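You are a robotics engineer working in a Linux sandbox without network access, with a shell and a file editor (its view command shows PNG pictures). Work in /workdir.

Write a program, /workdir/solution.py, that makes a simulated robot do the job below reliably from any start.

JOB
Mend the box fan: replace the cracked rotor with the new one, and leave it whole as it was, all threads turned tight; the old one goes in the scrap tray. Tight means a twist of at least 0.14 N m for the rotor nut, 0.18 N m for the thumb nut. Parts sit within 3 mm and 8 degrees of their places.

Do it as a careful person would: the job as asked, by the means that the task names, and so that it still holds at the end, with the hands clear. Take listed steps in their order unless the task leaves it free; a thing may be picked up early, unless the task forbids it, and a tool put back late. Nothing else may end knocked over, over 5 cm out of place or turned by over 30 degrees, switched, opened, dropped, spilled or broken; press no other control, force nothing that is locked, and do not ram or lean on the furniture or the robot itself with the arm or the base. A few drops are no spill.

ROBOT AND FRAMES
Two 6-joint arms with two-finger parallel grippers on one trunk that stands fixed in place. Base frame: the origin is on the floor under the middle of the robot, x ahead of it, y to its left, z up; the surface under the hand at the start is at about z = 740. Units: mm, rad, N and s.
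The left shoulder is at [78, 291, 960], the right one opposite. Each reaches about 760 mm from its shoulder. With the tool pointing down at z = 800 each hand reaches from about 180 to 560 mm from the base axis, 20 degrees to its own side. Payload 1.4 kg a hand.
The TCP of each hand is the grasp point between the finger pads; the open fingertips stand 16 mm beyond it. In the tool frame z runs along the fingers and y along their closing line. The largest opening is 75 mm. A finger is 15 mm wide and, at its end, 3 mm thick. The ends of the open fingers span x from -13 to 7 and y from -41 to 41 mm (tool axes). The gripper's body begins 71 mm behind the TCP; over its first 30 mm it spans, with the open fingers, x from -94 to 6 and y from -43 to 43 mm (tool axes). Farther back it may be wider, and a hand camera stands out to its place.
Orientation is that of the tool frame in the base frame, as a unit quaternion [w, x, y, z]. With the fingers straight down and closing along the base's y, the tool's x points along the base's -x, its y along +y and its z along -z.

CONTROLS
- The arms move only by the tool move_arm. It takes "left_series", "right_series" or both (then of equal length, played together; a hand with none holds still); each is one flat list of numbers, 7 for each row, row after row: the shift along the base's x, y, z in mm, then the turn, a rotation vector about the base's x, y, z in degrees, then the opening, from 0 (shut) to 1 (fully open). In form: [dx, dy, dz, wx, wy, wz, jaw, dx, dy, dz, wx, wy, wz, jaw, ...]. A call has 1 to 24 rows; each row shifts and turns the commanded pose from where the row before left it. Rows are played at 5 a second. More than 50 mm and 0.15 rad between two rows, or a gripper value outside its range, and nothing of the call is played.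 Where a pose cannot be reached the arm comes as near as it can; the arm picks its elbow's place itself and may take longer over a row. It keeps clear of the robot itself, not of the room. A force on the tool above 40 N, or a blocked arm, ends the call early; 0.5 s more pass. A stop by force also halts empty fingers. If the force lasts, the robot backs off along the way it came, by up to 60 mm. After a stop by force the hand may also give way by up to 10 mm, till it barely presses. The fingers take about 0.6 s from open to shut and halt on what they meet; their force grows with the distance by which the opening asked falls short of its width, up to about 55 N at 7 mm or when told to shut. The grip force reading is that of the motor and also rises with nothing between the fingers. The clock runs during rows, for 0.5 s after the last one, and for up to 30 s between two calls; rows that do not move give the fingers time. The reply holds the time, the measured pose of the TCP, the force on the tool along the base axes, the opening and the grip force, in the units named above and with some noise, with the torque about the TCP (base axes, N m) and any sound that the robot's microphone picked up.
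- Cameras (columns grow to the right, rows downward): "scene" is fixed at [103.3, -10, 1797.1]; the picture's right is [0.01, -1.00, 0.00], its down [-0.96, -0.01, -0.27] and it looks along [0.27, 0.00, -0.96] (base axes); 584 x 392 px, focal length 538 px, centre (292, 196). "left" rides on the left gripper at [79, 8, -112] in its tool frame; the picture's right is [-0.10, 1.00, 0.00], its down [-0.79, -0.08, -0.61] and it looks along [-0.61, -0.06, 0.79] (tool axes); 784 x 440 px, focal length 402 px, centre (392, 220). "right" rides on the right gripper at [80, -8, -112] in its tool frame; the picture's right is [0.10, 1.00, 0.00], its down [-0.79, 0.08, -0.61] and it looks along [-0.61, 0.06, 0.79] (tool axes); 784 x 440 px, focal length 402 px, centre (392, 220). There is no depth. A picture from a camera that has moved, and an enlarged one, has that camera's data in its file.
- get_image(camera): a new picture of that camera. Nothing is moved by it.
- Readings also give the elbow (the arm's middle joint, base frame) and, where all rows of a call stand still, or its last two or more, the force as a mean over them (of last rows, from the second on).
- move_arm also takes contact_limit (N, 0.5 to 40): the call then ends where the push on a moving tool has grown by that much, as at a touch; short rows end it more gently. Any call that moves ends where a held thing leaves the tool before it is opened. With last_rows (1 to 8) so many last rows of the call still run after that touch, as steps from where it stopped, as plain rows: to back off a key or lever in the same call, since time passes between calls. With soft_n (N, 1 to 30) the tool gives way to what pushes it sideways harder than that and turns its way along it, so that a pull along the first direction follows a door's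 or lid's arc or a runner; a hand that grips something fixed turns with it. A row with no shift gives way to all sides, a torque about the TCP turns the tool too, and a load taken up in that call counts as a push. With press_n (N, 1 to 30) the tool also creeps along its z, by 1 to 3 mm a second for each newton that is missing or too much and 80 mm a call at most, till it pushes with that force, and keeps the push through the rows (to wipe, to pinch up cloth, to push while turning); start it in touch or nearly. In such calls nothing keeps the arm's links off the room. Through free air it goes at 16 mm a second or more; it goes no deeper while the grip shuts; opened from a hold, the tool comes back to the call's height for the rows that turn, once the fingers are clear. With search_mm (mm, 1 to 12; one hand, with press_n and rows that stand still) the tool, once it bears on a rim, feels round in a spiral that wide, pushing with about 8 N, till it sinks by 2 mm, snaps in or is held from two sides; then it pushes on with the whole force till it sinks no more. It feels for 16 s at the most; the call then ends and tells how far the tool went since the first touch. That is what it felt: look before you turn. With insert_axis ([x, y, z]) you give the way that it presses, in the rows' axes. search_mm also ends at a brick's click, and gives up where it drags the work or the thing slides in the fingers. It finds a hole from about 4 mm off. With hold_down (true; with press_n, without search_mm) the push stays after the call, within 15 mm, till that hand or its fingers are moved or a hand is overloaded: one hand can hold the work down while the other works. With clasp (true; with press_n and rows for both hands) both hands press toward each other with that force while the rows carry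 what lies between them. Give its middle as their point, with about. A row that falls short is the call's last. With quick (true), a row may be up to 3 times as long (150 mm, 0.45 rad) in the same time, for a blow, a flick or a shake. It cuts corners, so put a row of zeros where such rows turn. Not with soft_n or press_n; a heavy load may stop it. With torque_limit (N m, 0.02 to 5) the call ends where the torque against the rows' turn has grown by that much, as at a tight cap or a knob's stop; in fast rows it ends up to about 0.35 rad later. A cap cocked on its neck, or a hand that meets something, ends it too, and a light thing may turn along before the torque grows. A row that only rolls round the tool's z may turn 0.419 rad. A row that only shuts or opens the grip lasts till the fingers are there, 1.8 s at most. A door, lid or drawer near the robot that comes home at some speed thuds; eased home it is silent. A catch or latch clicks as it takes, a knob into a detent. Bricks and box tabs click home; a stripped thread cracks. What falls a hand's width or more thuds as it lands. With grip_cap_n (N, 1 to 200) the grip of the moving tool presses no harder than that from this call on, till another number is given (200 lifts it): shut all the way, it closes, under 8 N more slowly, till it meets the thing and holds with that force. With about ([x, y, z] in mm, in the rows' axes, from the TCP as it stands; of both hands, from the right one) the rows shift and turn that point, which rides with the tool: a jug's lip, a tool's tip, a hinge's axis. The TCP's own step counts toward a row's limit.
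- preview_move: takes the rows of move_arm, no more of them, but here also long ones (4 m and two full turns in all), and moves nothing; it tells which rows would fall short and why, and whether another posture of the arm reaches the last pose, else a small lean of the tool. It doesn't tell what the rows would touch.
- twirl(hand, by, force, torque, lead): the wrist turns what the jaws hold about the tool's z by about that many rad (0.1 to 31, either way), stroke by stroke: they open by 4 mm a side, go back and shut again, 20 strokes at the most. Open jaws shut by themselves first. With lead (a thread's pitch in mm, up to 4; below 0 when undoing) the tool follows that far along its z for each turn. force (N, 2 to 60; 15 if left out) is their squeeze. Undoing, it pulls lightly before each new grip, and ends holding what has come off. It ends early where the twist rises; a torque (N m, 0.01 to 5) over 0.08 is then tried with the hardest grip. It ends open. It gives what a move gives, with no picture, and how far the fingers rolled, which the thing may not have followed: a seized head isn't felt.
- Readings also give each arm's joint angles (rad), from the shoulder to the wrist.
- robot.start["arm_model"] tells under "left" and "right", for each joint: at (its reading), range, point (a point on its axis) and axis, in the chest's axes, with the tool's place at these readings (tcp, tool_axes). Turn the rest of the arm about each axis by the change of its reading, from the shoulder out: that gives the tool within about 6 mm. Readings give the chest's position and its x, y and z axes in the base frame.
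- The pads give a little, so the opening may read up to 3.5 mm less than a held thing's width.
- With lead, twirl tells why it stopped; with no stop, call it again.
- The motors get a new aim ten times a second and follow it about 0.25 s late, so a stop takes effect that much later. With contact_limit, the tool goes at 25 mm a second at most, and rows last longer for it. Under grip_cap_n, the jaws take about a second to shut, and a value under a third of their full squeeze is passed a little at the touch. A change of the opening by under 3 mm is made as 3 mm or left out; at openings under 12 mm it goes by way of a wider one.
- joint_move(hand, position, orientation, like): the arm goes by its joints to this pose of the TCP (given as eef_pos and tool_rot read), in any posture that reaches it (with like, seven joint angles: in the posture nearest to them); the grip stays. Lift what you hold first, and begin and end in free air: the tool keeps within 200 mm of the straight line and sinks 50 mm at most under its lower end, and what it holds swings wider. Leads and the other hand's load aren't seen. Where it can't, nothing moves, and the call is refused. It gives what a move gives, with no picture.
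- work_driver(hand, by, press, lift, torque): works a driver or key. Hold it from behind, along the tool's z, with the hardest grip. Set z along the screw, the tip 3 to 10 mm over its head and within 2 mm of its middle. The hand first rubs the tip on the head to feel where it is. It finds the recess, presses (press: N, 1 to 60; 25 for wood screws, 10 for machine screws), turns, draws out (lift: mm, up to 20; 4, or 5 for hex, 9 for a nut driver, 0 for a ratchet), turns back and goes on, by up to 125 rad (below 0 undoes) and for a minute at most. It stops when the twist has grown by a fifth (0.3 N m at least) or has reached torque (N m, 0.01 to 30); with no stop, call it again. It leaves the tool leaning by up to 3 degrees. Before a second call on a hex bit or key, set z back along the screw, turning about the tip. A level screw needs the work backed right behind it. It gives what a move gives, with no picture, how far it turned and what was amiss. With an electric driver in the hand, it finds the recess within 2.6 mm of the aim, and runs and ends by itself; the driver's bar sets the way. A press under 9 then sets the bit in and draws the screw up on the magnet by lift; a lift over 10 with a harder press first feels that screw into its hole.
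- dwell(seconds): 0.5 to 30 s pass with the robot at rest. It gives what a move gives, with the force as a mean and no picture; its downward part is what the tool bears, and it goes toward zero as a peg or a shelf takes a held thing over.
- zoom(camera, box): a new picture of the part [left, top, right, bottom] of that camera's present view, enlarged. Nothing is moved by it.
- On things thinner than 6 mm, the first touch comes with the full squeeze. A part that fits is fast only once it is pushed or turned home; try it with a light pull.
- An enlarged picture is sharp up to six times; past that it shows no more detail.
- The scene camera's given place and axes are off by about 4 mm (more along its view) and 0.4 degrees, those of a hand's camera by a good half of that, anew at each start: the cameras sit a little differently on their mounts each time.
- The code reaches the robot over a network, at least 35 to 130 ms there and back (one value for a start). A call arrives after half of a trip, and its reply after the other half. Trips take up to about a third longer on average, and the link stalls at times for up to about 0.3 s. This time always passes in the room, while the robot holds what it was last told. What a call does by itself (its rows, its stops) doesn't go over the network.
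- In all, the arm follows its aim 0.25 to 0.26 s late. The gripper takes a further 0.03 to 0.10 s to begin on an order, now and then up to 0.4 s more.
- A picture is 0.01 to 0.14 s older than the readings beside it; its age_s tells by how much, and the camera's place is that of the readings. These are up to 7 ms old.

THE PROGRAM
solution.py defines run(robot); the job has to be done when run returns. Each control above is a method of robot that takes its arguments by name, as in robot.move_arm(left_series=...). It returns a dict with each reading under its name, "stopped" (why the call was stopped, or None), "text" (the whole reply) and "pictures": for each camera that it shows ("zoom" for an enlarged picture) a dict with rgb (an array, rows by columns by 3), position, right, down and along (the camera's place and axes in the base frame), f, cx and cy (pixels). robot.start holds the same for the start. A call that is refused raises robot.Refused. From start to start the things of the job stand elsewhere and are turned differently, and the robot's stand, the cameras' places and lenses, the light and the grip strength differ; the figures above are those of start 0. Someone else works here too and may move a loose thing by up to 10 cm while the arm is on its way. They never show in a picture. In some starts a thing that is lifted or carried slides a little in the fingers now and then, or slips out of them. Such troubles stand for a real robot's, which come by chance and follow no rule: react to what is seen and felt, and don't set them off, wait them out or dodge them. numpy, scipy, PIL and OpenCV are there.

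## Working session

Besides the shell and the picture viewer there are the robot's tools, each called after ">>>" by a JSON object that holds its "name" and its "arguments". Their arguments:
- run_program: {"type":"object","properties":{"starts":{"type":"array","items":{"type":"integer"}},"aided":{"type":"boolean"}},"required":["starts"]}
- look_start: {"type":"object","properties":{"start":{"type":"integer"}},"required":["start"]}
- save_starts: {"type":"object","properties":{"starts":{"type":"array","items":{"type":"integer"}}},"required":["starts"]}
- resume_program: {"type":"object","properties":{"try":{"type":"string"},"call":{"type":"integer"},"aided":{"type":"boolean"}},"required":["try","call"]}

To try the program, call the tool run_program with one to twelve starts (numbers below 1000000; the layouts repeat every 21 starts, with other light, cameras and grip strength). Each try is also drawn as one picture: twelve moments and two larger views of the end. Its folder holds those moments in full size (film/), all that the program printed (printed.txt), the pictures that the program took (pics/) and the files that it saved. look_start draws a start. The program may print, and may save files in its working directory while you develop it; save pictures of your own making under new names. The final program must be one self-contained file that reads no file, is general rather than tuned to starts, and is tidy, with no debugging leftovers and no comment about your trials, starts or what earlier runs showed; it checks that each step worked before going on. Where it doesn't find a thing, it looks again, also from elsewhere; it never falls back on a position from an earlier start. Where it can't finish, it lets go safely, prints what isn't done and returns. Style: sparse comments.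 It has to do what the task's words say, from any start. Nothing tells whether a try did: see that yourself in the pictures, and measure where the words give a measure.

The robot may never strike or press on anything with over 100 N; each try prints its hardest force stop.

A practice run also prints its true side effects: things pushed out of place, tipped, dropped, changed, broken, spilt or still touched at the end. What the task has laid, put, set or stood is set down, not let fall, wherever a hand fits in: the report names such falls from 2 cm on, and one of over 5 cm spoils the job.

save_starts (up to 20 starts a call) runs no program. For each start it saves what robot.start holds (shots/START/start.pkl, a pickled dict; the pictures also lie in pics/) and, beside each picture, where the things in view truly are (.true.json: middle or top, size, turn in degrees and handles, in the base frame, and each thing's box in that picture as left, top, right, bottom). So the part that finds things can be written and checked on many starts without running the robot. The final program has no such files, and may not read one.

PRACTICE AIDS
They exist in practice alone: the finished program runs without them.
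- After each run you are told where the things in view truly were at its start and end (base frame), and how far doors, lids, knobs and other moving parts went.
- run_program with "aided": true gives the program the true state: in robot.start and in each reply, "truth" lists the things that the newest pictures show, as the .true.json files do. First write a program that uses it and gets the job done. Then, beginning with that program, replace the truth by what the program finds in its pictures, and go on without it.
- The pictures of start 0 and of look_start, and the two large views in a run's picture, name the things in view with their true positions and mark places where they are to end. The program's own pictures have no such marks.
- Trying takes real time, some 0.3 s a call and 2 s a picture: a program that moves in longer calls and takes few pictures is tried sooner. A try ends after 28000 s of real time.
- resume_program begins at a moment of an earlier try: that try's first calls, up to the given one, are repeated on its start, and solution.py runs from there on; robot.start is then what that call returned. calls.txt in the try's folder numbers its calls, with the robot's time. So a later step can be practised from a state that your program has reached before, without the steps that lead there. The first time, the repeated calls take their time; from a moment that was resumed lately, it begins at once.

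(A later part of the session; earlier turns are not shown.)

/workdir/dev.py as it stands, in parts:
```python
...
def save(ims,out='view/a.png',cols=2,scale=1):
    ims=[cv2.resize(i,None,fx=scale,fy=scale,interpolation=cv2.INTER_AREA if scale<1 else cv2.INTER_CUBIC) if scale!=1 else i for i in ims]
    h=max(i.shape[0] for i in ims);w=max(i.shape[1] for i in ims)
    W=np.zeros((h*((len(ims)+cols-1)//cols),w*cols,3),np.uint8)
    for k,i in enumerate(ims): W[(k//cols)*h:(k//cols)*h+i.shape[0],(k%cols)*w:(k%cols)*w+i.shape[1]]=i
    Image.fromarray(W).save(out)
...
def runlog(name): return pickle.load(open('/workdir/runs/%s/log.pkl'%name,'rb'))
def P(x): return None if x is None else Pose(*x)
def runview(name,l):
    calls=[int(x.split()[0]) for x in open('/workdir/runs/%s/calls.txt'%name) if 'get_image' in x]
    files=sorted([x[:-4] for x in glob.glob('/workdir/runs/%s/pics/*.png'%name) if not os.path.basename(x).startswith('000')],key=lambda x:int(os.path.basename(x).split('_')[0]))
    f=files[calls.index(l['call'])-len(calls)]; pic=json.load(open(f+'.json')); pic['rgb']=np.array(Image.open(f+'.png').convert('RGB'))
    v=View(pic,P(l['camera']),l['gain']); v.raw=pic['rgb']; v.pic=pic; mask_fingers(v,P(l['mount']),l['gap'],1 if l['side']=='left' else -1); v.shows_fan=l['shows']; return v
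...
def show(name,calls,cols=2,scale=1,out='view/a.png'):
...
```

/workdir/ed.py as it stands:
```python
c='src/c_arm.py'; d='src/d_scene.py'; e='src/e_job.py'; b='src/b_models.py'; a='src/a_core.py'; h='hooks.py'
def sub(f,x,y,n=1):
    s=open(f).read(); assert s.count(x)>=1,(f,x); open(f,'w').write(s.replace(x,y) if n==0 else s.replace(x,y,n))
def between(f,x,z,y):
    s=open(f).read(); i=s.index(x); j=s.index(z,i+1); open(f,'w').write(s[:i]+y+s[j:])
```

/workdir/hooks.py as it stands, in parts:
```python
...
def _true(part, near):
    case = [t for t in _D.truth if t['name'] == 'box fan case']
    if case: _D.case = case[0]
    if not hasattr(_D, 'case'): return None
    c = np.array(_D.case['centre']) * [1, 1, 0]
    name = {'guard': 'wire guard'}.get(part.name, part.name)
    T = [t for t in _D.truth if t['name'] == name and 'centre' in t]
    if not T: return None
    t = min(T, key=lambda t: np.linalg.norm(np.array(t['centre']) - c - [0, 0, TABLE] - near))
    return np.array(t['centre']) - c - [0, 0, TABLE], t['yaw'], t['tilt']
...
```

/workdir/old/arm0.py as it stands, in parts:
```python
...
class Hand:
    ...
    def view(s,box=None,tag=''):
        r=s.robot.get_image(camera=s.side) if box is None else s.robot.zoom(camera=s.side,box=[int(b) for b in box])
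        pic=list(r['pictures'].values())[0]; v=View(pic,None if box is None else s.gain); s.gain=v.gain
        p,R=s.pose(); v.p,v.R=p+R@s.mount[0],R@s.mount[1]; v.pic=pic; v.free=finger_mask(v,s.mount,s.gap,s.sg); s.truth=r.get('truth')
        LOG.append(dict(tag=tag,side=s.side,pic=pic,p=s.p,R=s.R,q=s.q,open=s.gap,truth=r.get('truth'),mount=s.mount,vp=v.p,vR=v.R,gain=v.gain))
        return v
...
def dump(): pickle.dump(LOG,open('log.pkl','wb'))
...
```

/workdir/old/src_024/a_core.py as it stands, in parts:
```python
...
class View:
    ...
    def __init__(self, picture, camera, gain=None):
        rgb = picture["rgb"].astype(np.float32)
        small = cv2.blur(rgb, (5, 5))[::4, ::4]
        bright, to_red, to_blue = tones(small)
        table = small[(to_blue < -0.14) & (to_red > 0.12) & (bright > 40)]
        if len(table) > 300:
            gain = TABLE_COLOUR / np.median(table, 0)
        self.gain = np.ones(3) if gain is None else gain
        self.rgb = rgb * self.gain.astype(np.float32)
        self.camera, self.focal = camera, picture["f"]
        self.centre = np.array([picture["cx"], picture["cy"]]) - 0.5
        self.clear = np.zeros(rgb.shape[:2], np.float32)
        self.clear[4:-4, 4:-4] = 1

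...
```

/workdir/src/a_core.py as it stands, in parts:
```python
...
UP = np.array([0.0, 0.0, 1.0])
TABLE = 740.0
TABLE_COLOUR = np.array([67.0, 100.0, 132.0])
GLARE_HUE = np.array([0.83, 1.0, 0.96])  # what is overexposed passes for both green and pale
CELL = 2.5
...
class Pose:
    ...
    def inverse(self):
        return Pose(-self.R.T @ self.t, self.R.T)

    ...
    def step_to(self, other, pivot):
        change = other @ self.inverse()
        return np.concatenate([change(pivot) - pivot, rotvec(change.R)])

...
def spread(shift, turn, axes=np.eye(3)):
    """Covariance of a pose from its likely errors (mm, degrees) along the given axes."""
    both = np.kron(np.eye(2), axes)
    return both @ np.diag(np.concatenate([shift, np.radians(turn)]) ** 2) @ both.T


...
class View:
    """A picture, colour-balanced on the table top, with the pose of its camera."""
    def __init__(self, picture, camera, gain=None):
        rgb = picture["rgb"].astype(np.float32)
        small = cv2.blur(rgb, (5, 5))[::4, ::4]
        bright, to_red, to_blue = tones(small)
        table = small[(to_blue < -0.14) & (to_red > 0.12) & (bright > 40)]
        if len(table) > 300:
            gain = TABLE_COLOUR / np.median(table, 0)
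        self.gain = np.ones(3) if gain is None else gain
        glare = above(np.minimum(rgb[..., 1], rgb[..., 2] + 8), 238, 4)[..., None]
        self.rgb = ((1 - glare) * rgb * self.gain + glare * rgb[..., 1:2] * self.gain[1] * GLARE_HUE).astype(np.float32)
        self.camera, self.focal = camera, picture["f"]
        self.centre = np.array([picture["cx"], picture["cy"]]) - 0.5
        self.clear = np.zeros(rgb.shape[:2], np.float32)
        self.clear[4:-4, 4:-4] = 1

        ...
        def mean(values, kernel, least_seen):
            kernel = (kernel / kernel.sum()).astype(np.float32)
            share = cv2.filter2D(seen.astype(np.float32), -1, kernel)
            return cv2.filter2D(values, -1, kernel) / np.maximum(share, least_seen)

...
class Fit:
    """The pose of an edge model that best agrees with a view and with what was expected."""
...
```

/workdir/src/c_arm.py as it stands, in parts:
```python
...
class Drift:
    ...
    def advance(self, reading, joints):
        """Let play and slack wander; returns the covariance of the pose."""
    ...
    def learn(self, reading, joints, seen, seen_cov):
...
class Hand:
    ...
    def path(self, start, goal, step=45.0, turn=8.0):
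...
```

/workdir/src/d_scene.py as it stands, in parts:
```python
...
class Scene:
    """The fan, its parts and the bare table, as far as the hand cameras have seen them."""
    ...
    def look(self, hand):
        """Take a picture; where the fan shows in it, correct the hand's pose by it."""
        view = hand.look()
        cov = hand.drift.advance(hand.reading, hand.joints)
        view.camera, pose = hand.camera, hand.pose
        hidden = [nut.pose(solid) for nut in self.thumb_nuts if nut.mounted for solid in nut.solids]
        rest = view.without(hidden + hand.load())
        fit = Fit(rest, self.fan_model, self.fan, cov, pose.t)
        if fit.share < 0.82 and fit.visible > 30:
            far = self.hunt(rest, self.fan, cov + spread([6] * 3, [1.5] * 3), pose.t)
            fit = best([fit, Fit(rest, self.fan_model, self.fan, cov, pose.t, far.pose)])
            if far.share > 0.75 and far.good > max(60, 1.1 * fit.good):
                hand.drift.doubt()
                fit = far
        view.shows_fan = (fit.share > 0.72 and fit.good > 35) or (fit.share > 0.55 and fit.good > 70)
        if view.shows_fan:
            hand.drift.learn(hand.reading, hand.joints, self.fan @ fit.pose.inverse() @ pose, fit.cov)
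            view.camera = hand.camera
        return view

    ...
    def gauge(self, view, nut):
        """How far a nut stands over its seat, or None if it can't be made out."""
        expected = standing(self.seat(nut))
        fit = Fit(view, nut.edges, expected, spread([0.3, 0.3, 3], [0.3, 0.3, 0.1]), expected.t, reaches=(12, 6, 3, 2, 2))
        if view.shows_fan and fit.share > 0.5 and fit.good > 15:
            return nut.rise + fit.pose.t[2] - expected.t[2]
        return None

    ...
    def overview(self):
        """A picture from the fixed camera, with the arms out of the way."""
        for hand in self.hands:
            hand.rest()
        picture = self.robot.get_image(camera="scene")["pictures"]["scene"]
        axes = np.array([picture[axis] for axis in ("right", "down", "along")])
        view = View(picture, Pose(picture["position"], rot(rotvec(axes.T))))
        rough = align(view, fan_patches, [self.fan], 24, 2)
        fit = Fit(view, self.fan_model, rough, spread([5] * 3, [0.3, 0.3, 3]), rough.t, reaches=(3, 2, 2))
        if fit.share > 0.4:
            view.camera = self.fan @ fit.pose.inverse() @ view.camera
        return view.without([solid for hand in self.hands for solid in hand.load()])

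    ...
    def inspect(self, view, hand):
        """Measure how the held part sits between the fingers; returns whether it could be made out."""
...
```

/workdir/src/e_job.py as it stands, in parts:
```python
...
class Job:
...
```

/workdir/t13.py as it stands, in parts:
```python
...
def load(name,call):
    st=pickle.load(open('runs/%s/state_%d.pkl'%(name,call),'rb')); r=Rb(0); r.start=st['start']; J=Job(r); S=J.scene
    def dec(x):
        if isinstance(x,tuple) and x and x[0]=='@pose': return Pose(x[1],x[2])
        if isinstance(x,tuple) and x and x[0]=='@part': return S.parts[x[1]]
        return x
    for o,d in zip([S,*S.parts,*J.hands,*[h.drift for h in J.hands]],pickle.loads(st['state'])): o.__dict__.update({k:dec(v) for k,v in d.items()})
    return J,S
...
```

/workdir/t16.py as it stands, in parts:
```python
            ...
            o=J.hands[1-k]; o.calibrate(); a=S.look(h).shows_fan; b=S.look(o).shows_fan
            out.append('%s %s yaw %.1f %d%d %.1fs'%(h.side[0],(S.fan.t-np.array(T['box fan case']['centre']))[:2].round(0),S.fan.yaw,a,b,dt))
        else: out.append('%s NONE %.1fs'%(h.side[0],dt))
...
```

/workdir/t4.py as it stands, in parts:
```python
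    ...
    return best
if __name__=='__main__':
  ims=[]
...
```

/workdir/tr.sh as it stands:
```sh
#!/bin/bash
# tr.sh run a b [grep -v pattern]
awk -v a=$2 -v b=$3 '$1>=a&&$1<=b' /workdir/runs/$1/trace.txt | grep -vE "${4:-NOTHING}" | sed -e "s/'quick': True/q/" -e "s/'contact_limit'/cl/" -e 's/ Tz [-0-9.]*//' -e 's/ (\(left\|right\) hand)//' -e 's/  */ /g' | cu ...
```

```bash
cd /workdir && W=200 ./tr.sh 029_start7 535 560;  echo; W=200 ./tr.sh 029_start17 228 256; echo; W=200 ./tr.sh 029_start2 374 420
```

```text
 536 871.9 look l at [ 19.4 299. 34.7] yaw 1 False 0/0 innov [ 0.3 -0. -0.1] [ 0. -0. -0.]
 536 871.9 inspect True 286/332 hold [0.1 0.1 0.5] [ 0.1 -0.6] guard at [ 19.5 299.2 22.2] yaw 47.9 tilt 0.6 | est-true [1.5 1.1 0.2] yaw -41.0 tilt 0
 536 871.9 >> insert left
 537 873.3 mv l 2 [-0.3 0.1 84.7 0. 0.2 -0.1] jaw 22 F [-6.5 -0.2 -1.9] gap 27.8 47.4 
 538 875.3 mv l 7 [ -14.8 -292.1 1.1 -1.1 -0.3 -47.9] jaw 22 {'quick': False} F [-7.4 5.5 -2.1] gap 27.8 47.2 
 540 876.4 look l at [ -0.2 1.5 120.4] yaw -46 True 91/127 91/127 91/128 innov [-1. 0.5 -0.2] [0.1 0.2 0.3]
 540 876.4 inspect True 230/332 hold [0.1 0.1 0.5] [0.2 0.2] guard at [ -0.1 1.5 107.9] yaw 0.7 tilt 0.3 | est-true [-0. 0.5 0.9] yaw -89.0 tilt 0
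 541 878.2 mv l 1 [ 0.7 -1.3 -29.5 -0. -0.3 -0.6] jaw 22 F [-8.5 5.4 -0.4] gap 27.8 47.4 
 543 879.3 look l at [-0.1 -0.1 91.5] yaw -47 False 90/133 91/133 60/132 innov [-0.6 -0.8 0.3] [-0. -0. -0.2]
 543 879.3 !! TROUBLE the fan is not where it was
 543 879.3 >> recover
 544 881.1 mv l 1 [0. 0. 0. 0. 0. 0.] jaw 22 F [-2.6 2.4 -0.2] gap 27.8 47.7 
 545 881.9 mv l 1 [-0.1 0.1 30.5 0.1 -0. -0.2] jaw 22 F [ 7. -4. -1.7] gap 27.8 47.4 
 546 882.7 mv r 1 [0. 0. 0. 0. 0. 0.] jaw 37 F [-1.1 -0.7 -0.5] gap 37.2 0.0 
 547 883.9 mv r 2 [ 0.8 -1.4 -0.1 -0.1 -0.1 0. ] jaw 47 F [-2.1 0.8 -1.2] gap 47.2 0.1 
 547 883.9 >> put_on guard
 547 883.9 >> insert left
 548 884.8 mv l 1 [-0.2 0.1 -0. -0.1 0. 0.3] jaw 22 {'quick': False} F [ 1.9 -0.8 -2. ] gap 27.8 47.5 
 550 885.9 look l at [ 0.1 1.6 119.3] yaw -47 True 96/130 96/130 96/130 innov [ 0.7 1.6 -0.6] [0.1 0.1 0.3]
 550 885.9 inspect True 230/332 hold [0.1 0.2 0.5] [ 0.4 -0.1] guard at [ 0.2 1.8 106.8] yaw 0.1 tilt 0.4 | est-true [0.3 0.7 0.8] yaw -89.0 tilt 0
 551 887.5 mv l 1 [ -0.3 -1.7 -29.1 -0.2 -0.1 -0.2] jaw 22 F [-1.2 1. 0.7] gap 27.8 47.2 
 553 888.6 look l at [ 0.2 -0.6 93.9] yaw -47 True 87/139 87/139 89/139 innov [ 0.4 -0.2 0.3] [ 0. 0. -0.]
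 553 888.6 inspect True 239/332 hold [-0. 0.2 0.6] [ 0.1 -0.1] guard at [ 0.2 -0.4 81.6] yaw -0.1 tilt 0.2 | est-true [0.2 0.6 0.6] yaw -89.0 tilt 0
 554 890.3 mv l 1 [-0.3 0.3 -1.9 -0.1 0. 0. ] jaw 22 F [ 7.1 -6.4 0.3] gap 27.8 47.3 
 555 891.1 mv l 1 [ 0.5 -0.7 1.1 0.1 -0. -0. ] jaw 22 F [-6.8 5.4 -0.3] gap 27.8 47.1 
 556 891.9 mv l 1 [ 0.1 0.5 -0.5 0.1 0.1 0. ] jaw 22 F [-2.8 1.5 -1.5] gap 27.8 47.1 
 557 892.7 mv l 1 [-0.2 0.4 -0.6 0.1 0.1 0. ] jaw 22 F [ 1.2 -1. -0.5] gap 27.8 47.5 
 559 893.8 look l at [-1. -0.2 90.6] yaw -47 True 94/132 95/132 95/132 innov [-1.1 -1. -0.4] [ 0.1 0.1 -0.2]
 559 893.8 inspect True 232/332 hold [0. 0.1 0.5] [0.1 0.1] guard at [-0.9 -0.2 78.1] yaw -0.2 tilt 0.2 | est-true [0.1 0.8 0.1] yaw -89.0 tilt 0
 560 895.5 mv l 1 [ 0.9 0.4 0.7 0. -0.1 0.2] jaw 22 F [-3. 0.7 -0.4] gap 27.8 47.3 

 228 433.9 look l at [ 57.3 -55.8 81.8] yaw -132 True 96/98 innov [-0.3 0.2 -0.5] [0.1 0. 0.2]
 228 433.9 gauge 6.41 count 6.00 38/69 true (array([ 56., -57., 78.]), -26.0, 0)
 229 439.8 mv l 23 [-0.4 -0.5 0.3 0. -0. -0.1] jaw 35 {q} F [-7.9 3. -0.3] gap 35.0 0.1 
 231 440.9 look l at [ 57.5 -57.9 82.6] yaw -131 True 92/97 innov [ 0.9 -0. 0.1] [-0.1 -0.1 0.1]
 231 440.9 gauge 6.73 count 6.00 45/70 true (array([ 57., -57., 79.]), -178.0, 0)
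 231 440.9 >> pick thumb nut left 15 45.5
 232 443.7 mv l 9 [ -0.4 -9.2 -1. 12.3 3.8 175.9] jaw 35 {q} F [-7.7 4.4 -0.6] gap 35.0 0.1 
 234 444.8 look l at [ 55.8 -57.6 81.2] yaw 45 True 81/94 innov [-1.4 -1.4 -1.8] [-0.3 0.4 -0.1]
 235 445.8 mv l 1 [ 1.3 0.8 1.7 0.3 -0.4 0.3] jaw 35 F [-6.2 3.2 0. ] gap 35.0 0.1 
 236 446.6 mv l 1 [ 0.3 -0.8 1.9 0.2 -0.1 -0.1] jaw 35 F [-3.6 2.2 0.6] gap 35.0 0.1 
 237 447.4 mv l 1 [-0.8 0.2 -0.7 -0. 0.2 -0.1] jaw 35 F [-7.1 4.4 -0.2] gap 35.0 0.0 
 238 448.5 mv l 2 [0. 0. 0. 0. 0. 0.] jaw 20 F [-2.2 2.3 0.7] gap 24.1 37.5 
 238 448.5 >> draw_off left
 239 449.5 mv l 2 [-0.3 0.1 6.3 0.4 0.1 0. ] jaw 20 {cl: 15.0} F [-3.9 1.4 -4.3] gap 24.1 38.4 
 241 450.6 look l at [ 56.6 -56.9 83.2] yaw 46 True 88/105 88/105 28/108 innov [-0.4 0.3 -4.8] [ 0. 0.3 -0.1]
 242 452.1 mv l 1 [ 0.3 -0.3 -1.5 -0. -0.3 0.1] jaw 20 F [ 4.3 -2.7 -2.4] gap 24.1 37.8 
 243 453.5 mv l 2 [0. 0. 0. 0. 0. 0.] jaw 35 F [-3.2 2.2 -1.8] gap 35.0 0.0 
 243 453.5 let go thumb nut [ 57. -57. 69.]
 243 453.5 !! TROUBLE the thumb nut is still fast
 243 453.5 >> recover
 244 454.3 mv l 1 [0. 0. 0. 0. 0. 0.] jaw 35 F [-1.7 2.4 -1.8] gap 35.0 0.2 
 245 455.5 mv l 2 [ 0. -0.8 -0.2 0.1 0.3 0.2] jaw 45 F [-3. 3.1 -0.6] gap 45.1 0.1 
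 246 456.3 mv l 1 [-0.3 0.6 38.8 0. 0. 0. ] jaw 45 F [ 7.5 -3.5 -0.1] gap 45.1 0.1 
 247 457.1 mv r 1 [0. 0. 0. 0. 0. 0.] jaw 75 F [-0.3 0.2 -0.1] gap 74.9 0.1 
 247 457.1 >> take_off thumb nut
 247 457.1 >> loosen thumb nut
 248 458.7 mv r 1 [ 0. -0.7 -0.5 0. -0. 0. ] jaw 75 {q} F [-0.8 0. -1.7] gap 74.9 0.1 
 249 460.2 mv l 2 [ 0.1 0.4 -0.1 -0.5 -0.4 -0.2] jaw 35 {q} F [ 8.2 -5.4 -0.3] gap 35.0 0.0 
 251 461.3 look l at [ 56.4 -57.1 125.8] yaw 46 True 101/111 101/111 62/110 innov [-1.6 -0.9 3.1] [ 0.3 -0. -0.2]
 252 462.4 mv l 1 [ 0.1 0.1 -23.5 -0.3 -0.3 -0.3] jaw 35 {q} F [ 7.3 -3.5 0. ] gap 35.0 0.1 
 253 463.5 mv l 2 [ 2.4 0.5 0.4 1.7 0.6 31.3] jaw 35 {q} F [ 6.3 -2.8 0. ] gap 35.0 0.0 
 255 464.6 look l at [ 56.8 -57.4 103. ] yaw 76 True 141/152 innov [-0.1 -0.2 -0.5] [ 0. 0. -0.2]
 256 467.6 mv l 10 [ -3.1 9.1 0.2 -11.6 -3.8 -204.2] jaw 35 {q} F [ 4.6 -2. 0.8] gap 35.0 0.0 

 374 678.0 mv r 2 [-0.2 -0.1 5. 0.2 -0.3 0.3] jaw 30 {cl: 15.0} F [ 1.6 1.7 -2.3] gap 34.6 30.7 
 376 679.1 look r at [-0.5 0.1 44.9] yaw 28 True 193/216 innov [-0.2 0.2 -0.6] [0. 0.1 0.1]
 377 681.6 mv r 8 [-0.1 -0.2 34.4 0. -0. 0.1] jaw 30 {cl: 15.0} F [ 0.1 0.3 -3.3] gap 34.6 31.0 
 379 682.7 look r at [-0.5 -0.1 79.2] yaw 28 True 194/213 innov [-0.1 0.1 0.4] [-0. 0.1 -0. ]
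 379 682.7 inspect True 97/188 hold [-0.4 0.1 1.8] [0.3 0.2] cracked rotor at [-1. -0.4 59.3] yaw 6.4 tilt 0.3 | est-true [ 0.1 -0.3 0.3] yaw -87.0 tilt 0
 380 683.8 mv r 1 [-0.8 -0.2 39.4 -0.2 -0. 0.2] jaw 30 F [-0.2 -0.6 -2.2] gap 34.6 30.6 
 381 685.8 mv r 7 [ -2.7 -283.4 15.2 -2.8 14.6 -40.3] jaw 30 {'quick': False} F [-8.2 0.9 -1. ] gap 34.6 31.0 
 383 687.0 look r at [ -6.4 -285.9 132.8] yaw -12 False 47/47 47/47 11/44 innov [ 0.6 -0.4 0.1] [-0. -0.1 -0.1]
 383 687.0 inspect True 101/187 hold [-0. 0.2 2.1] [14.6 0. ] cracked rotor at [ -11.9 -284.9 113.8] yaw -33.6 tilt 14.7 | est-true [-4.1 0.7 -0.5] yaw -126.0 tilt 14
 383 687.0 follow False 6/89 42/88 scrap tray at [ 61.1 -299.4 -0.1] yaw 0.1 tilt 0.4 | est-true [1.2 0.6 0.4] yaw -90.0 tilt 0
 383 687.0 locate False scrap tray at [ 61.1 -299.4 -0.1] yaw 0.1 tilt 0.4 | est-true [1.2 0.6 0.4] yaw -90.0 tilt 0
 383 687.0 !! TROUBLE the scrap tray is not where it was
 383 687.0 >> recover
 384 688.2 mv l 1 [0. 0. 0. 0. 0. 0.] jaw 46 F [0.3 0.2 0.2] gap 46.0 0.0 
 385 689.5 mv l 2 [-0.1 0.1 -0.5 -0.2 -0.2 0. ] jaw 56 F [-0.2 0.2 -0.3] gap 55.9 0.0 
 386 690.3 mv r 1 [0. 0. 0. 0. 0. 0.] jaw 30 F [-3.2 0.1 -1.1] gap 34.6 30.8 
 386 690.3 >> scrap cracked rotor
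 386 690.3 >> search scrap tray
 387 691.1 mv l 1 [ 0.4 0.2 1.7 0.5 0.2 -0. ] jaw 56 {q} F [-2.5 -0.7 -1.4] gap 55.9 0.2 
 388 692.2 mv r 2 [27.7 -5.3 35.8 -0.8 -4.8 -0.3] jaw 30 {'quick': False} F [-7.9 1.9 -2.2] gap 34.6 30.7 
 390 693.3 look r at [ 22.2 -292. 168.8] yaw -12 False 40/41 40/41 11/37 innov [0.5 0. 0.3] [-0. -0.1 0.2]
 390 693.3 locate False 0/24 2/39 scrap tray at [ 61.1 -299.4 -0.1] yaw 0.1 tilt 0.4 | est-true [1.2 0.6 0.4] yaw -90.0 tilt 0
 391 694.8 mv r 2 [-69.3 10.9 -0.6 -0. 0. -0. ] jaw 30 {'quick': False} F [ 5.5 -0.6 0.4] gap 34.6 30.6 
 393 695.9 look r at [ -45.5 -277.9 168.5] yaw -12 True 118/121 innov [0.9 2.8 1.3] [ 0.1 -0.2 0.1]
 393 695.9 locate False scrap tray at [ 61.1 -299.4 -0.1] yaw 0.1 tilt 0.4 | est-true [1.2 0.6 0.4] yaw -90.0 tilt 0
 394 697.6 mv r 3 [-72.7 31. 98.4 -0.4 -9.5 12. ] jaw 30 {'quick': False} F [-4.9 0.2 -2.8] gap 34.6 30.3 
 395 697.6 locate False 170/363 16/160 8/160 scrap tray at [ 61.1 -299.4 -0.1] yaw 0.1 tilt 0.4 | est-true [1.2 0.6 0.4] yaw -90.0 tilt 0
 396 699.8 mv r 6 [ 5.4 213.8 -66.8 -4.6 21.9 15.5] jaw 30 {'quick': False} F [-4.8 -2.9 -2.5] gap 34.6 30.9 
 398 701.0 look r at [-114.4 -30.2 197.2] yaw 16 True 83/89 innov [ 0.6 0.1 -0.2] [-0. 0. 0.1]
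 398 701.0 locate False 23/81 5/96 scrap tray at [ 61.1 -299.4 -0.1] yaw 0.1 tilt 0.4 | est-true [1.2 0.6 0.4] yaw -90.0 tilt 0
 399 703.0 mv r 5 [ -1.3 -207.5 1.8 0.3 0.7 -15.5] jaw 30 {'quick': False} F [-2. 0.5 -2. ] gap 34.6 30.9 
 401 704.1 look r at [-116.2 -239.6 203.4] yaw -0 True 315/321 innov [ 0.7 -0.6 1. ] [ 0.1 -0.4 -0.5]
 401 704.1 locate True 0/2 52/80 3/87 scrap tray at [ 42.5 -300.2 0.8] yaw -0.6 tilt 0.0 | est-true [-17.5 -0.2 1.3] yaw -90.0 tilt 0
 402 706.0 mv r 3 [ 90.1 -45. -67.1 -0.7 -8.1 -12.4] jaw 30 {'quick': False} F [-6.8 1.1 -1. ] gap 34.6 30.4 
 404 707.3 look r at [ -26.2 -288.5 136.5] yaw -12 True 58/58 innov [1.9 0.2 0.6] [-0.1 -0.1 0.4]
 404 707.3 inspect True 106/187 hold [-0.1 0.2 2.1] [14.8 0.2] cracked rotor at [ -31.8 -287.4 117.5] yaw -34.0 tilt 15.0 | est-true [-1.9 1.2 1.1] yaw -127.0 tilt 15
 404 707.3 follow False 11/77 32/87 scrap tray at [ 42.5 -300.2 0.8] yaw -0.6 tilt 0.0 | est-true [-17.5 -0.2 1.3] yaw -90.0 tilt 0
 404 707.3 locate False 16/81 0/71 scrap tray at [ 42.5 -300.2 0.8] yaw -0.6 tilt 0.0 | est-true [-17.5 -0.2 1.3] yaw -90.0 tilt 0
 404 707.3 !! TROUBLE the scrap tray is not where it was
 404 707.3 >> recover
 405 708.7 mv l 1 [0. 0. 0. 0. 0. 0.] jaw 56 F [-0.3 -0.5 -0.3] gap 55.9 0.1 
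 406 709.8 mv l 2 [ 0.4 0.2 -0.1 -0.2 -0.2 0. ] jaw 66 F [-0.4 -0.2 -0.2] gap 65.7 0.1 
 407 710.6 mv r 1 [0. 0. 0. 0. 0. 0.] jaw 30 F [-3.2 -0.2 -0.3] gap 34.6 30.7 
 407 710.6 >> scrap cracked rotor
 407 710.6 >> search scrap tray
 408 711.5 mv l 1 [-0.6 -0.3 0.5 0.5 0.3 -0. ] jaw 66 {q} F [-2.2 0.8 -2.2] gap 65.7 0.1 
 409 712.3 mv r 1 [28.1 -4.8 33.8 -0.9 -4.9 -0.5] jaw 30 {'quick': False} F [-8.1 0.8 -2. ] gap 34.6 30.5 
 411 713.4 look r at [ 2.7 -293.7 170.7] yaw -13 True 47/47 innov [ 0.6 -0.1 0.5] [-0.1 -0.1 0. ]
 411 713.4 locate False 22/27 2/42 scrap tray at [ 42.5 -300.2 0.8] yaw -0.6 tilt 0.0 | est-true [-17.5 -0.2 1.3] yaw -90.0 tilt 0
 412 715.0 mv r 2 [-68.3 12.7 -0.4 0. -0.1 -0. ] jaw 30 {'quick': False} F [ 6.6 -0.5 -0.2] gap 34.6 30.8 
 414 716.1 look r at [ -66.5 -278.5 169.5] yaw -13 True 133/137 innov [-1.5 0.4 0.1] [ 0. 0.1 -0.2]
 414 716.1 locate False 1/53 0/31 scrap tray at [ 42.5 -300.2 0.8] yaw -0.6 tilt 0.0 | est-true [-17.5 -0.2 1.3] yaw -90.0 tilt 0
 415 717.9 mv r 3 [-52.4 32. 98. -0.4 -9.6 12.9] jaw 30 {'quick': False} F [ 3.4 -0.5 0.3] gap 34.6 29.9 
 416 717.9 locate False 172/363 14/160 6/160 scrap tray at [ 42.5 -300.2 0.8] yaw -0.6 tilt 0.0 | est-true [-17.5 -0.2 1.3] yaw -90.0 tilt 0
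 417 720.4 mv r 6 [ 5.6 212.9 -66.9 -4.5 21.7 15.5] jaw 30 {'quick': False} F [-5.9 -3.9 -2.5] gap 34.6 30.4 
 419 721.5 look r at [-112.9 -31.2 199. ] yaw 15 True 77/82 innov [ 0.7 -0.8 0.1] [-0. -0. -0.]
 419 721.5 locate False 23/84 4/95 scrap tray at [ 42.5 -300.2 0.8] yaw -0.6 tilt 0.0 | est-true [-17.5 -0.2 1.3] yaw -90.0 tilt 0
 420 723.7 mv r 5 [ -2.2 -207.4 0.8 0.3 0.8 -15.4] jaw 30 {'quick': False} F [-4.1 0.9 -1.1] gap 34.6 30.9 
```

```bash
cd /workdir && python - <<'E'
from dev import *
a=show('029_start25',[385,392,405],2,1); b=show('029_start2',[383,401,404],2,1)
save(a+b,cols=2)
E
grep gauge runs/029_start17/trace.txt | awk '$1>190 && $1<260' | cut -c1-120
```

```text
 218  396.9   gauge 2.31 count 1.73 38/70 true (array([ 58., -56.,  75.]), 171.0, 0)
 223  415.3   gauge 4.58 count 3.47 38/69 true (array([ 57., -57.,  76.]), 74.0, 0)
 228  433.9   gauge 6.41 count 6.00 38/69 true (array([ 56., -57.,  78.]), -26.0, 0)
 231  440.9   gauge 6.73 count 6.00 45/70 true (array([ 57., -57.,  79.]), -178.0, 0)
```

View /workdir/view/a.png

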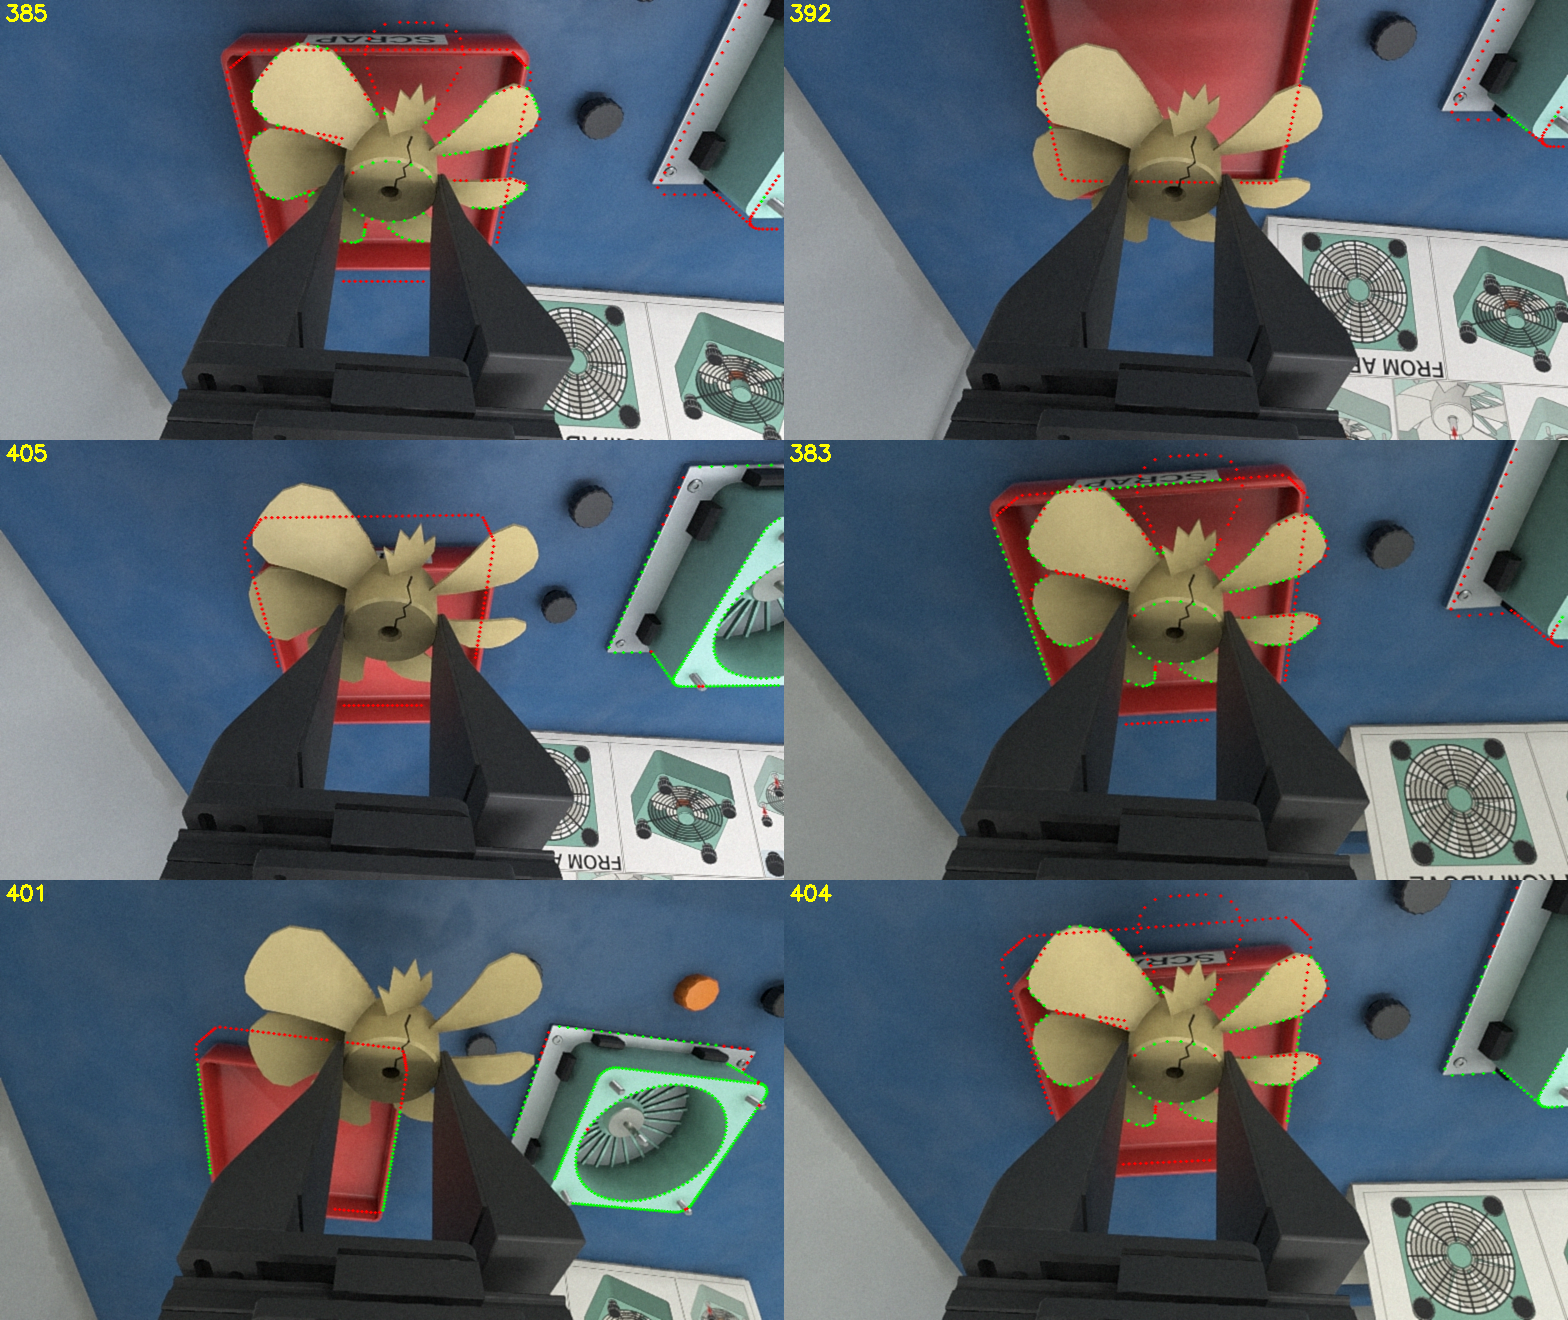

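```bash
cd /workdir && cat > replay.py <<'E'
"""replay.py NAME [first last]: run Scene.look (+gauge/inspect) again on the logged pictures"""
from dev import *
import time
class Rb:
    def __init__(s,name):
        s.name=name; s.start=pickle.load(open('runs/%s/state_0.pkl'%name,'rb'))['start']
        calls=[int(x.split()[0]) for x in open('runs/%s/calls.txt'%name) if 'get_image' in x]
        files=sorted([x[:-4] for x in glob.glob('runs/%s/pics/*.png'%name) if not os.path.basename(x).startswith('000')],key=lambda x:int(os.path.basename(x).split('_')[0]))
        s.files=dict(zip(calls[::-1],files[::-1]))
    def pic(s,call):
        f=s.files[call]; pic=json.load(open(f+'.json')); pic['rgb']=np.array(Image.open(f+'.png').convert('RGB')); return pic
    def get_image(s,camera): return {'pictures':{camera:s.pic(s.call)}}
    def dwell(s,seconds): return None
FITS=[]
_F0=Fit.__init__
def _f(s,*a,**k): _F0(s,*a,**k); FITS.append(s)
Fit.__init__=_f
def true_of(l,S,part,case):
    name={'guard':'wire guard'}.get(part.name,part.name)
    T=[t for t in l['truth'] if t['name']==name and 'centre' in t]
    if not T or case is None: return None
    mid=S.fan.inverse()(part.pose(UP*part.height/2))
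    return min((np.array(t['centre'])-case-[0,0,TABLE] for t in T),key=lambda c:np.linalg.norm(c-mid))
def replay(name,first=0,last=1e9,fast_before=True):
    r=Rb(name); J=Job(r); S=J.scene; case=None
    for h in J.hands: h.read=lambda reply:None
    for l in runlog(name):
        if l['call']>last: break
        h=J.hands[l['side']=='right']; r.call=l['call']
        for t in l['truth']:
            if t['name']=='box fan case': case=np.array(t['centre'])*[1,1,0]
        h.reading,h.joints,h.gap,h.mount=P(l['reading']),l['joints'],l['gap'],P(l['mount'])
        S.fan=P(l['fan'])
        for x in J.hands: x.drift.pivot=S.fan.t; x.part=None
        for p,(pose,m,lost,rise) in zip(S.parts,l['parts']): p.pose,p.mounted,p.lost,p.rise=P(pose),m,lost,rise
        if l['part'] is not None: h.part,h.hold=S.parts[l['part']],P(l['hold'])
        if l['call']<first:
            h.drift.advance(h.reading,h.joints); h.gain=l['gain']
            if l['shows']: h.drift.learn(h.reading,h.joints,P(l['pose']),spread([.3]*3,[.1]*3))
            continue
        del FITS[:]; before=h.pose; t=time.time(); v=S.look(h); v.raw=r.pic(l['call'])['rgb']; v.dt=time.time()-t
        v.fits=list(FITS); v.innov=before.step_to(h.pose,before.t); v.case=case
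        yield l,J,S,h,v
if __name__=='__main__':
  tag=sys.argv[1]
  for name in sys.argv[2:]:
    out=[]
    for l,J,S,h,v in replay(name):
        f=getattr(v,'fit',None) or v.fits[0]
        o=dict(call=l['call'],side=l['side'],shows=v.shows_fan,old=l['shows'],good=f.good,vis=f.visible,n=len(v.fits),dt=v.dt,innov=v.innov,gain=v.gain,held=h.part and h.part.name,diff=h.pose.t-P(l['pose']).t,at=S.fan.inverse()(h.pose.t))
        if 'gauge' in l:
            nut=S.parts[l['gauge'][0]]; o['gauge']=(S.gauge(v,nut),nut.rise,true_of(l,S,nut,v.case),nut.name,FITS[-1].share)
        if 'inspect' in l and h.part:
            ok=S.inspect(v,h); t=true_of(l,S,h.part,v.case)
            o['inspect']=(ok,FITS[-1].share,None if t is None else S.fan.inverse()(h.part.pose(UP*h.part.height/2))-t)
        out.append(o)
    pickle.dump(out,open('/tmp/rep_%s_%s.pkl'%(tag,name),'wb'))
E
cat > repstat.py <<'E'
import sys,glob,pickle,numpy as np
np.set_printoptions(precision=2,suppress=True,linewidth=170)
for tag in sys.argv[1:]:
  print('==',tag)
  for f in sorted(glob.glob('/tmp/rep_%s_*.pkl'%tag)):
    O=pickle.load(open(f,'rb')); V=[o for o in O if o['vis']>80]
    G=[o for o in O if o['held']=='guard' and np.linalg.norm(o['at'][:2])<10]
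    I=np.array([o['inspect'][2] for o in O if 'inspect' in o and o['inspect'][2] is not None and np.linalg.norm(o['at'][:2])<95 and o['shows']]).reshape(-1,3)
    g=np.array([o['gauge'][0]-(o['gauge'][2][2]-(73 if 'thumb' in o['gauge'][3] else 51.5)) for o in O if 'gauge' in o and o['gauge'][0] is not None and o['gauge'][2] is not None])
    gains=[np.median([o['gain'][1] for o in O if o['side']==s]) for s in ('left','right')]
    print(f[9+len(tag):-4],'gain',np.array(gains),'miss %d/%d'%(sum(not o['shows'] for o in V),len(V)),'share %.2f'%np.mean([o['good']/o['vis'] for o in V] or [0]),'p5 %.2f'%np.percentile([o['good']/o['vis'] for o in V] or [0],5),'guard %.2f min %.2f'%(np.mean([o['good']/max(1,o['vis']) for o in G] or [0]),min([o['good']/max(1,o['vis']) for o in G] or [0])),'held rms',np.sqrt((I**2).mean(0)) if len(I) else '','gauge %.2f+-%.2f none %d'%(g.mean() if len(g) else 0,g.std() if len(g) else 0,sum('gauge' in o and o['gauge'][0] is None for o in O)),'t %.0f'%sum(o['dt'] for o in O))
E
export OMP_NUM_THREADS=1 OPENBLAS_NUM_THREADS=1
time (python replay.py base 029_start54 029_start7 029_start17 029_start25 029_start13 & python replay.py base 029_start2 029_start32 029_start33 029_start30 029_start6 029_start16; wait); python repstat.py base
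```

```text
== base
_029_start13 gain [1.28 1.32] miss 0/146 share 0.88 p5 0.72 guard 0.77 min 0.70 held rms [0.67 0.87 0.42] gauge 0.25+-0.43 none 2 t 30
_029_start16 gain [1.03 1.12] miss 0/149 share 0.89 p5 0.76 guard 0.79 min 0.73 held rms [0.52 0.58 0.71] gauge 0.30+-0.44 none 4 t 29
_029_start17 gain [1.23 1.09] miss 0/156 share 0.88 p5 0.73 guard 0.77 min 0.68 held rms [0.56 0.68 0.58] gauge 0.26+-0.52 none 0 t 30
_029_start2 gain [1.14 1.06] miss 0/160 share 0.90 p5 0.77 guard 0.80 min 0.72 held rms [0.68 0.58 0.5 ] gauge 0.14+-0.49 none 0 t 35
_029_start25 gain [1.03 1.02] miss 0/158 share 0.87 p5 0.68 guard 0.76 min 0.68 held rms [0.83 0.75 0.47] gauge 0.18+-0.46 none 2 t 38
_029_start30 gain [0.83 1.02] miss 0/153 share 0.89 p5 0.76 guard 0.76 min 0.66 held rms [0.61 0.83 0.61] gauge 0.09+-0.48 none 1 t 35
_029_start32 gain [0.96 0.77] miss 0/154 share 0.89 p5 0.78 guard 0.74 min 0.66 held rms [0.47 0.84 0.46] gauge 0.18+-0.43 none 0 t 27
_029_start33 gain [1.22 1.  ] miss 0/119 share 0.90 p5 0.78 guard 0.78 min 0.74 held rms [0.64 0.57 0.43] gauge 0.09+-0.46 none 0 t 23
_029_start54 gain [0.64 1.17] miss 11/106 share 0.75 p5 0.51 guard 0.57 min 0.43 held rms [0.79 0.58 0.64] gauge 0.05+-0.51 none 1 t 68
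_029_start6 gain [0.87 0.99] miss 0/142 share 0.89 p5 0.69 guard 0.74 min 0.69 held rms [0.58 0.64 0.46] gauge 0.25+-0.43 none 2 t 28
_029_start7 gain [1.12 1.19] miss 1/156 share 0.87 p5 0.69 guard 0.69 min 0.38 held rms [0.72 0.78 0.58] gauge 0.20+-0.47 none 0 t 41
real	3m48.692s
user	6m55.829s
sys	0m8.890s
```

```bash
cd /workdir && python - <<'E'
from t4 import *
G=[]
for n in range(60):
    r=Rb(n)
    for side in ('left','right'):
        v=View(r.start['pictures'][side],Pose()); G.append((v.gain[1],n,side[0],v.gain))
G.sort(key=lambda g:g[0])
for g in G[:14]+G[-6:]: print(g[1],g[2],g[3])
E
python - <<'E'
from replay import *
r=Rb('029_start54')
for call,(x0,y0,x1,y1) in ((131,(470,140,470,190)),(131,(310,150,360,170)),(548,(190,80,240,100))):
    im=r.pic(call)['rgb']; print(call)
    for s in np.linspace(0,1,26): print(im[int(y0+s*(y1-y0)),int(x0+s*(x1-x0))],end=' ')
    print()
ims=[cv2.resize(r.pic(131)['rgb'][60:280,230:620],None,fx=2,fy=2,interpolation=cv2.INTER_CUBIC),cv2.resize(r.pic(548)['rgb'][0:220,130:520],None,fx=2,fy=2,interpolation=cv2.INTER_CUBIC)]
ims+= [np.dstack([np.clip((i[...,0].astype(float)-100)*1.6,0,255)]*3).astype(np.uint8) for i in ims]
save(ims)
E
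```

```text
54 l [0.56 0.54 0.52]
30 l [0.67 0.64 0.63]
31 l [0.71 0.71 0.71]
6 l [0.73 0.75 0.8 ]
48 l [0.71 0.75 0.81]
52 l [0.8  0.75 0.75]
32 r [0.76 0.75 0.73]
23 l [0.74 0.77 0.8 ]
26 l [0.75 0.79 0.81]
34 l [0.82 0.8  0.8 ]
32 l [0.93 0.81 0.79]
1 l [0.76 0.82 0.86]
44 l [0.82 0.82 0.86]
3 r [0.81 0.84 0.83]
27 r [1.35 1.34 1.25]
4 l [1.4  1.35 1.34]
50 r [1.44 1.36 1.32]
37 r [1.41 1.43 1.4 ]
29 r [1.62 1.54 1.43]
55 r [1.56 1.56 1.48]
131
[191 255 254] [191 255 255] [192 255 255] [191 255 255] [192 255 255] [194 255 255] [193 255 255] [193 255 255] [195 255 255] [193 254 254] [194 255 255] [194 255 255] [194 255 255] [200 254 254] [214 255 255] [217 255 255] [214 254 254] [212 255 255] [213 255 255] [206 255 255] [200 255 255] [194 255 255] [175 242 238] [159 221 217] [150 202 200] [234 255 255] 
131
[125 181 187] [132 188 194] [130 187 193] [133 192 197] [135 196 201] [135 198 205] [138 202 208] [143 209 215] [144 212 219] [147 217 222] [152 225 230] [160 235 239] [173 252 253] [178 254 254] [180 255 255] [181 255 254] [188 255 255] [153 217 212] [165 230 224] [167 233 229] [162 227 222] [167 234 228] [163 229 223] [165 230 225] [158 222 216] [162 226 221] 
548
[223 247 255] [122 165 176] [244 255 255] [249 255 255] [248 254 255] [248 254 255] [249 255 255] [250 254 254] [249 255 255] [243 255 255] [239 255 255] [236 255 255] [234 255 255] [238 255 255] [232 253 254] [237 255 255] [238 255 255] [ 77 100 119] [248 255 255] [199 250 250] [201 255 249] [165 212 204] [157 203 195] [161 205 198] [149 191 183] [143 184 177] 
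```

View /workdir/view/a.png

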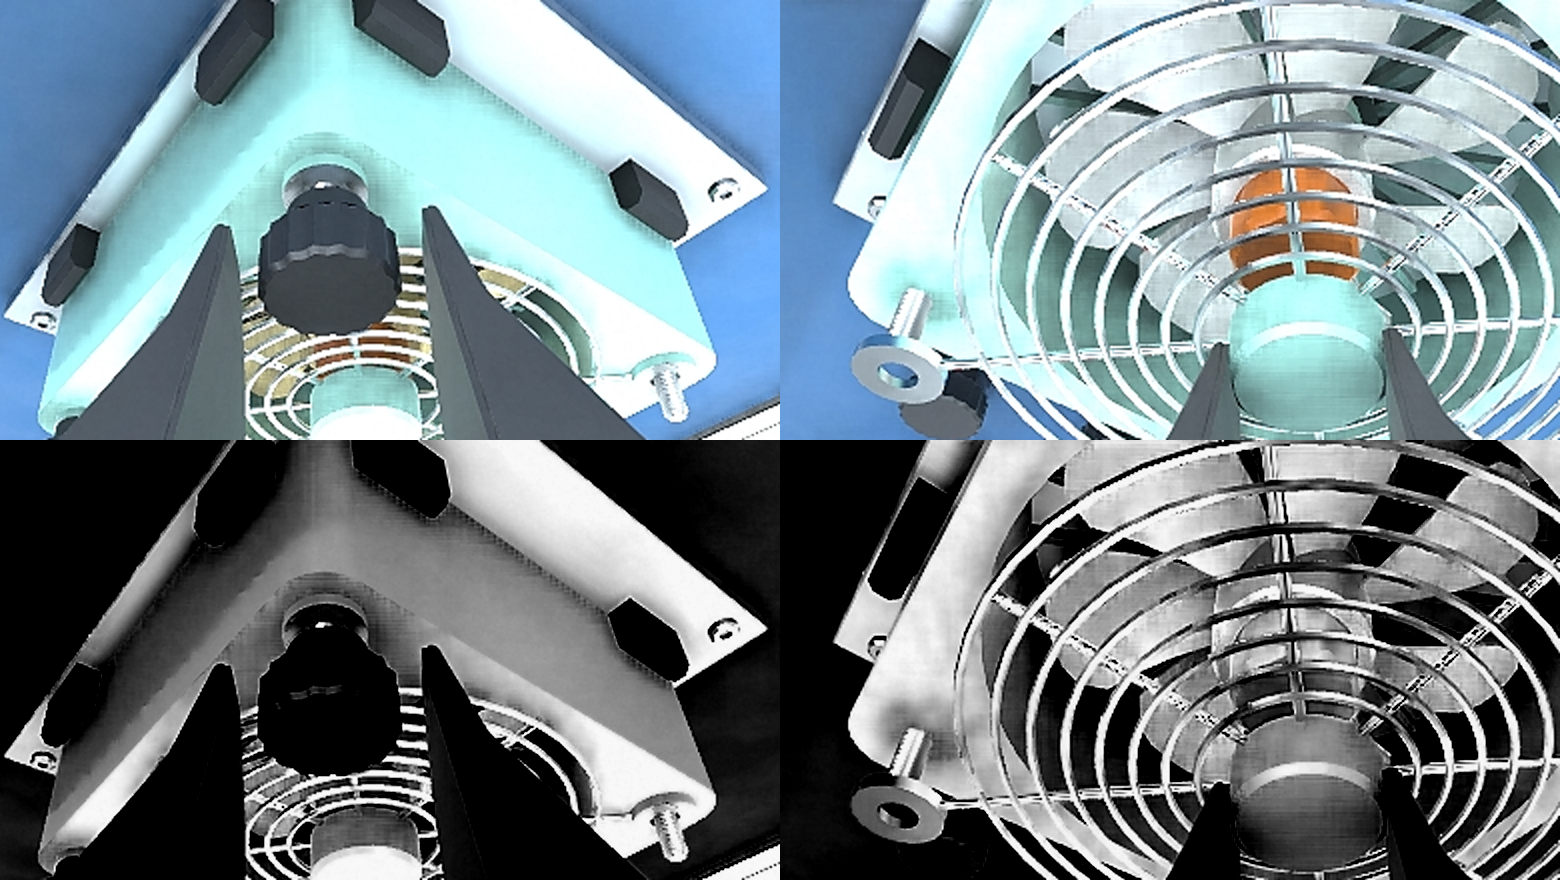

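```bash
cd /workdir && python - <<'E'
from ed import *
sub(a,'GLARE_HUE = np.array([0.83, 1.0, 0.96])','GLARE_HUE = np.array([1.0, 1.2, 1.16])')
sub(a,'''        self.rgb = ((1 - glare) * rgb * self.gain + glare * rgb[..., 1:2] * self.gain[1] * GLARE_HUE).astype(np.float32)
''','''        rgb = rgb * self.gain
        self.rgb = (rgb + glare * np.maximum(0, rgb[..., :1] * GLARE_HUE - rgb)).astype(np.float32)
''')
sub(d,"        view.shows_fan = (","        view.fit = fit\n        view.shows_fan = (")
E
export OMP_NUM_THREADS=1 OPENBLAS_NUM_THREADS=1
time (python replay.py g1 029_start54 029_start32 & python replay.py g1 029_start30 029_start6; wait); python repstat.py g1
```

```text
== g1
_029_start30 gain [0.83 1.02] miss 0/153 share 0.90 p5 0.80 guard 0.78 min 0.70 held rms [0.61 0.81 0.59] gauge 0.09+-0.48 none 1 t 40
_029_start32 gain [0.96 0.77] miss 0/154 share 0.90 p5 0.82 guard 0.74 min 0.65 held rms [0.48 0.82 0.46] gauge 0.20+-0.46 none 0 t 36
_029_start54 gain [0.64 1.17] miss 0/105 share 0.88 p5 0.70 guard 0.71 min 0.66 held rms [0.8  0.6  0.68] gauge 0.07+-0.50 none 0 t 31
_029_start6 gain [0.87 0.99] miss 0/142 share 0.91 p5 0.82 guard 0.74 min 0.68 held rms [0.59 0.64 0.47] gauge 0.25+-0.43 none 2 t 31
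real	1m22.330s
user	2m26.610s
sys	0m4.142s
```

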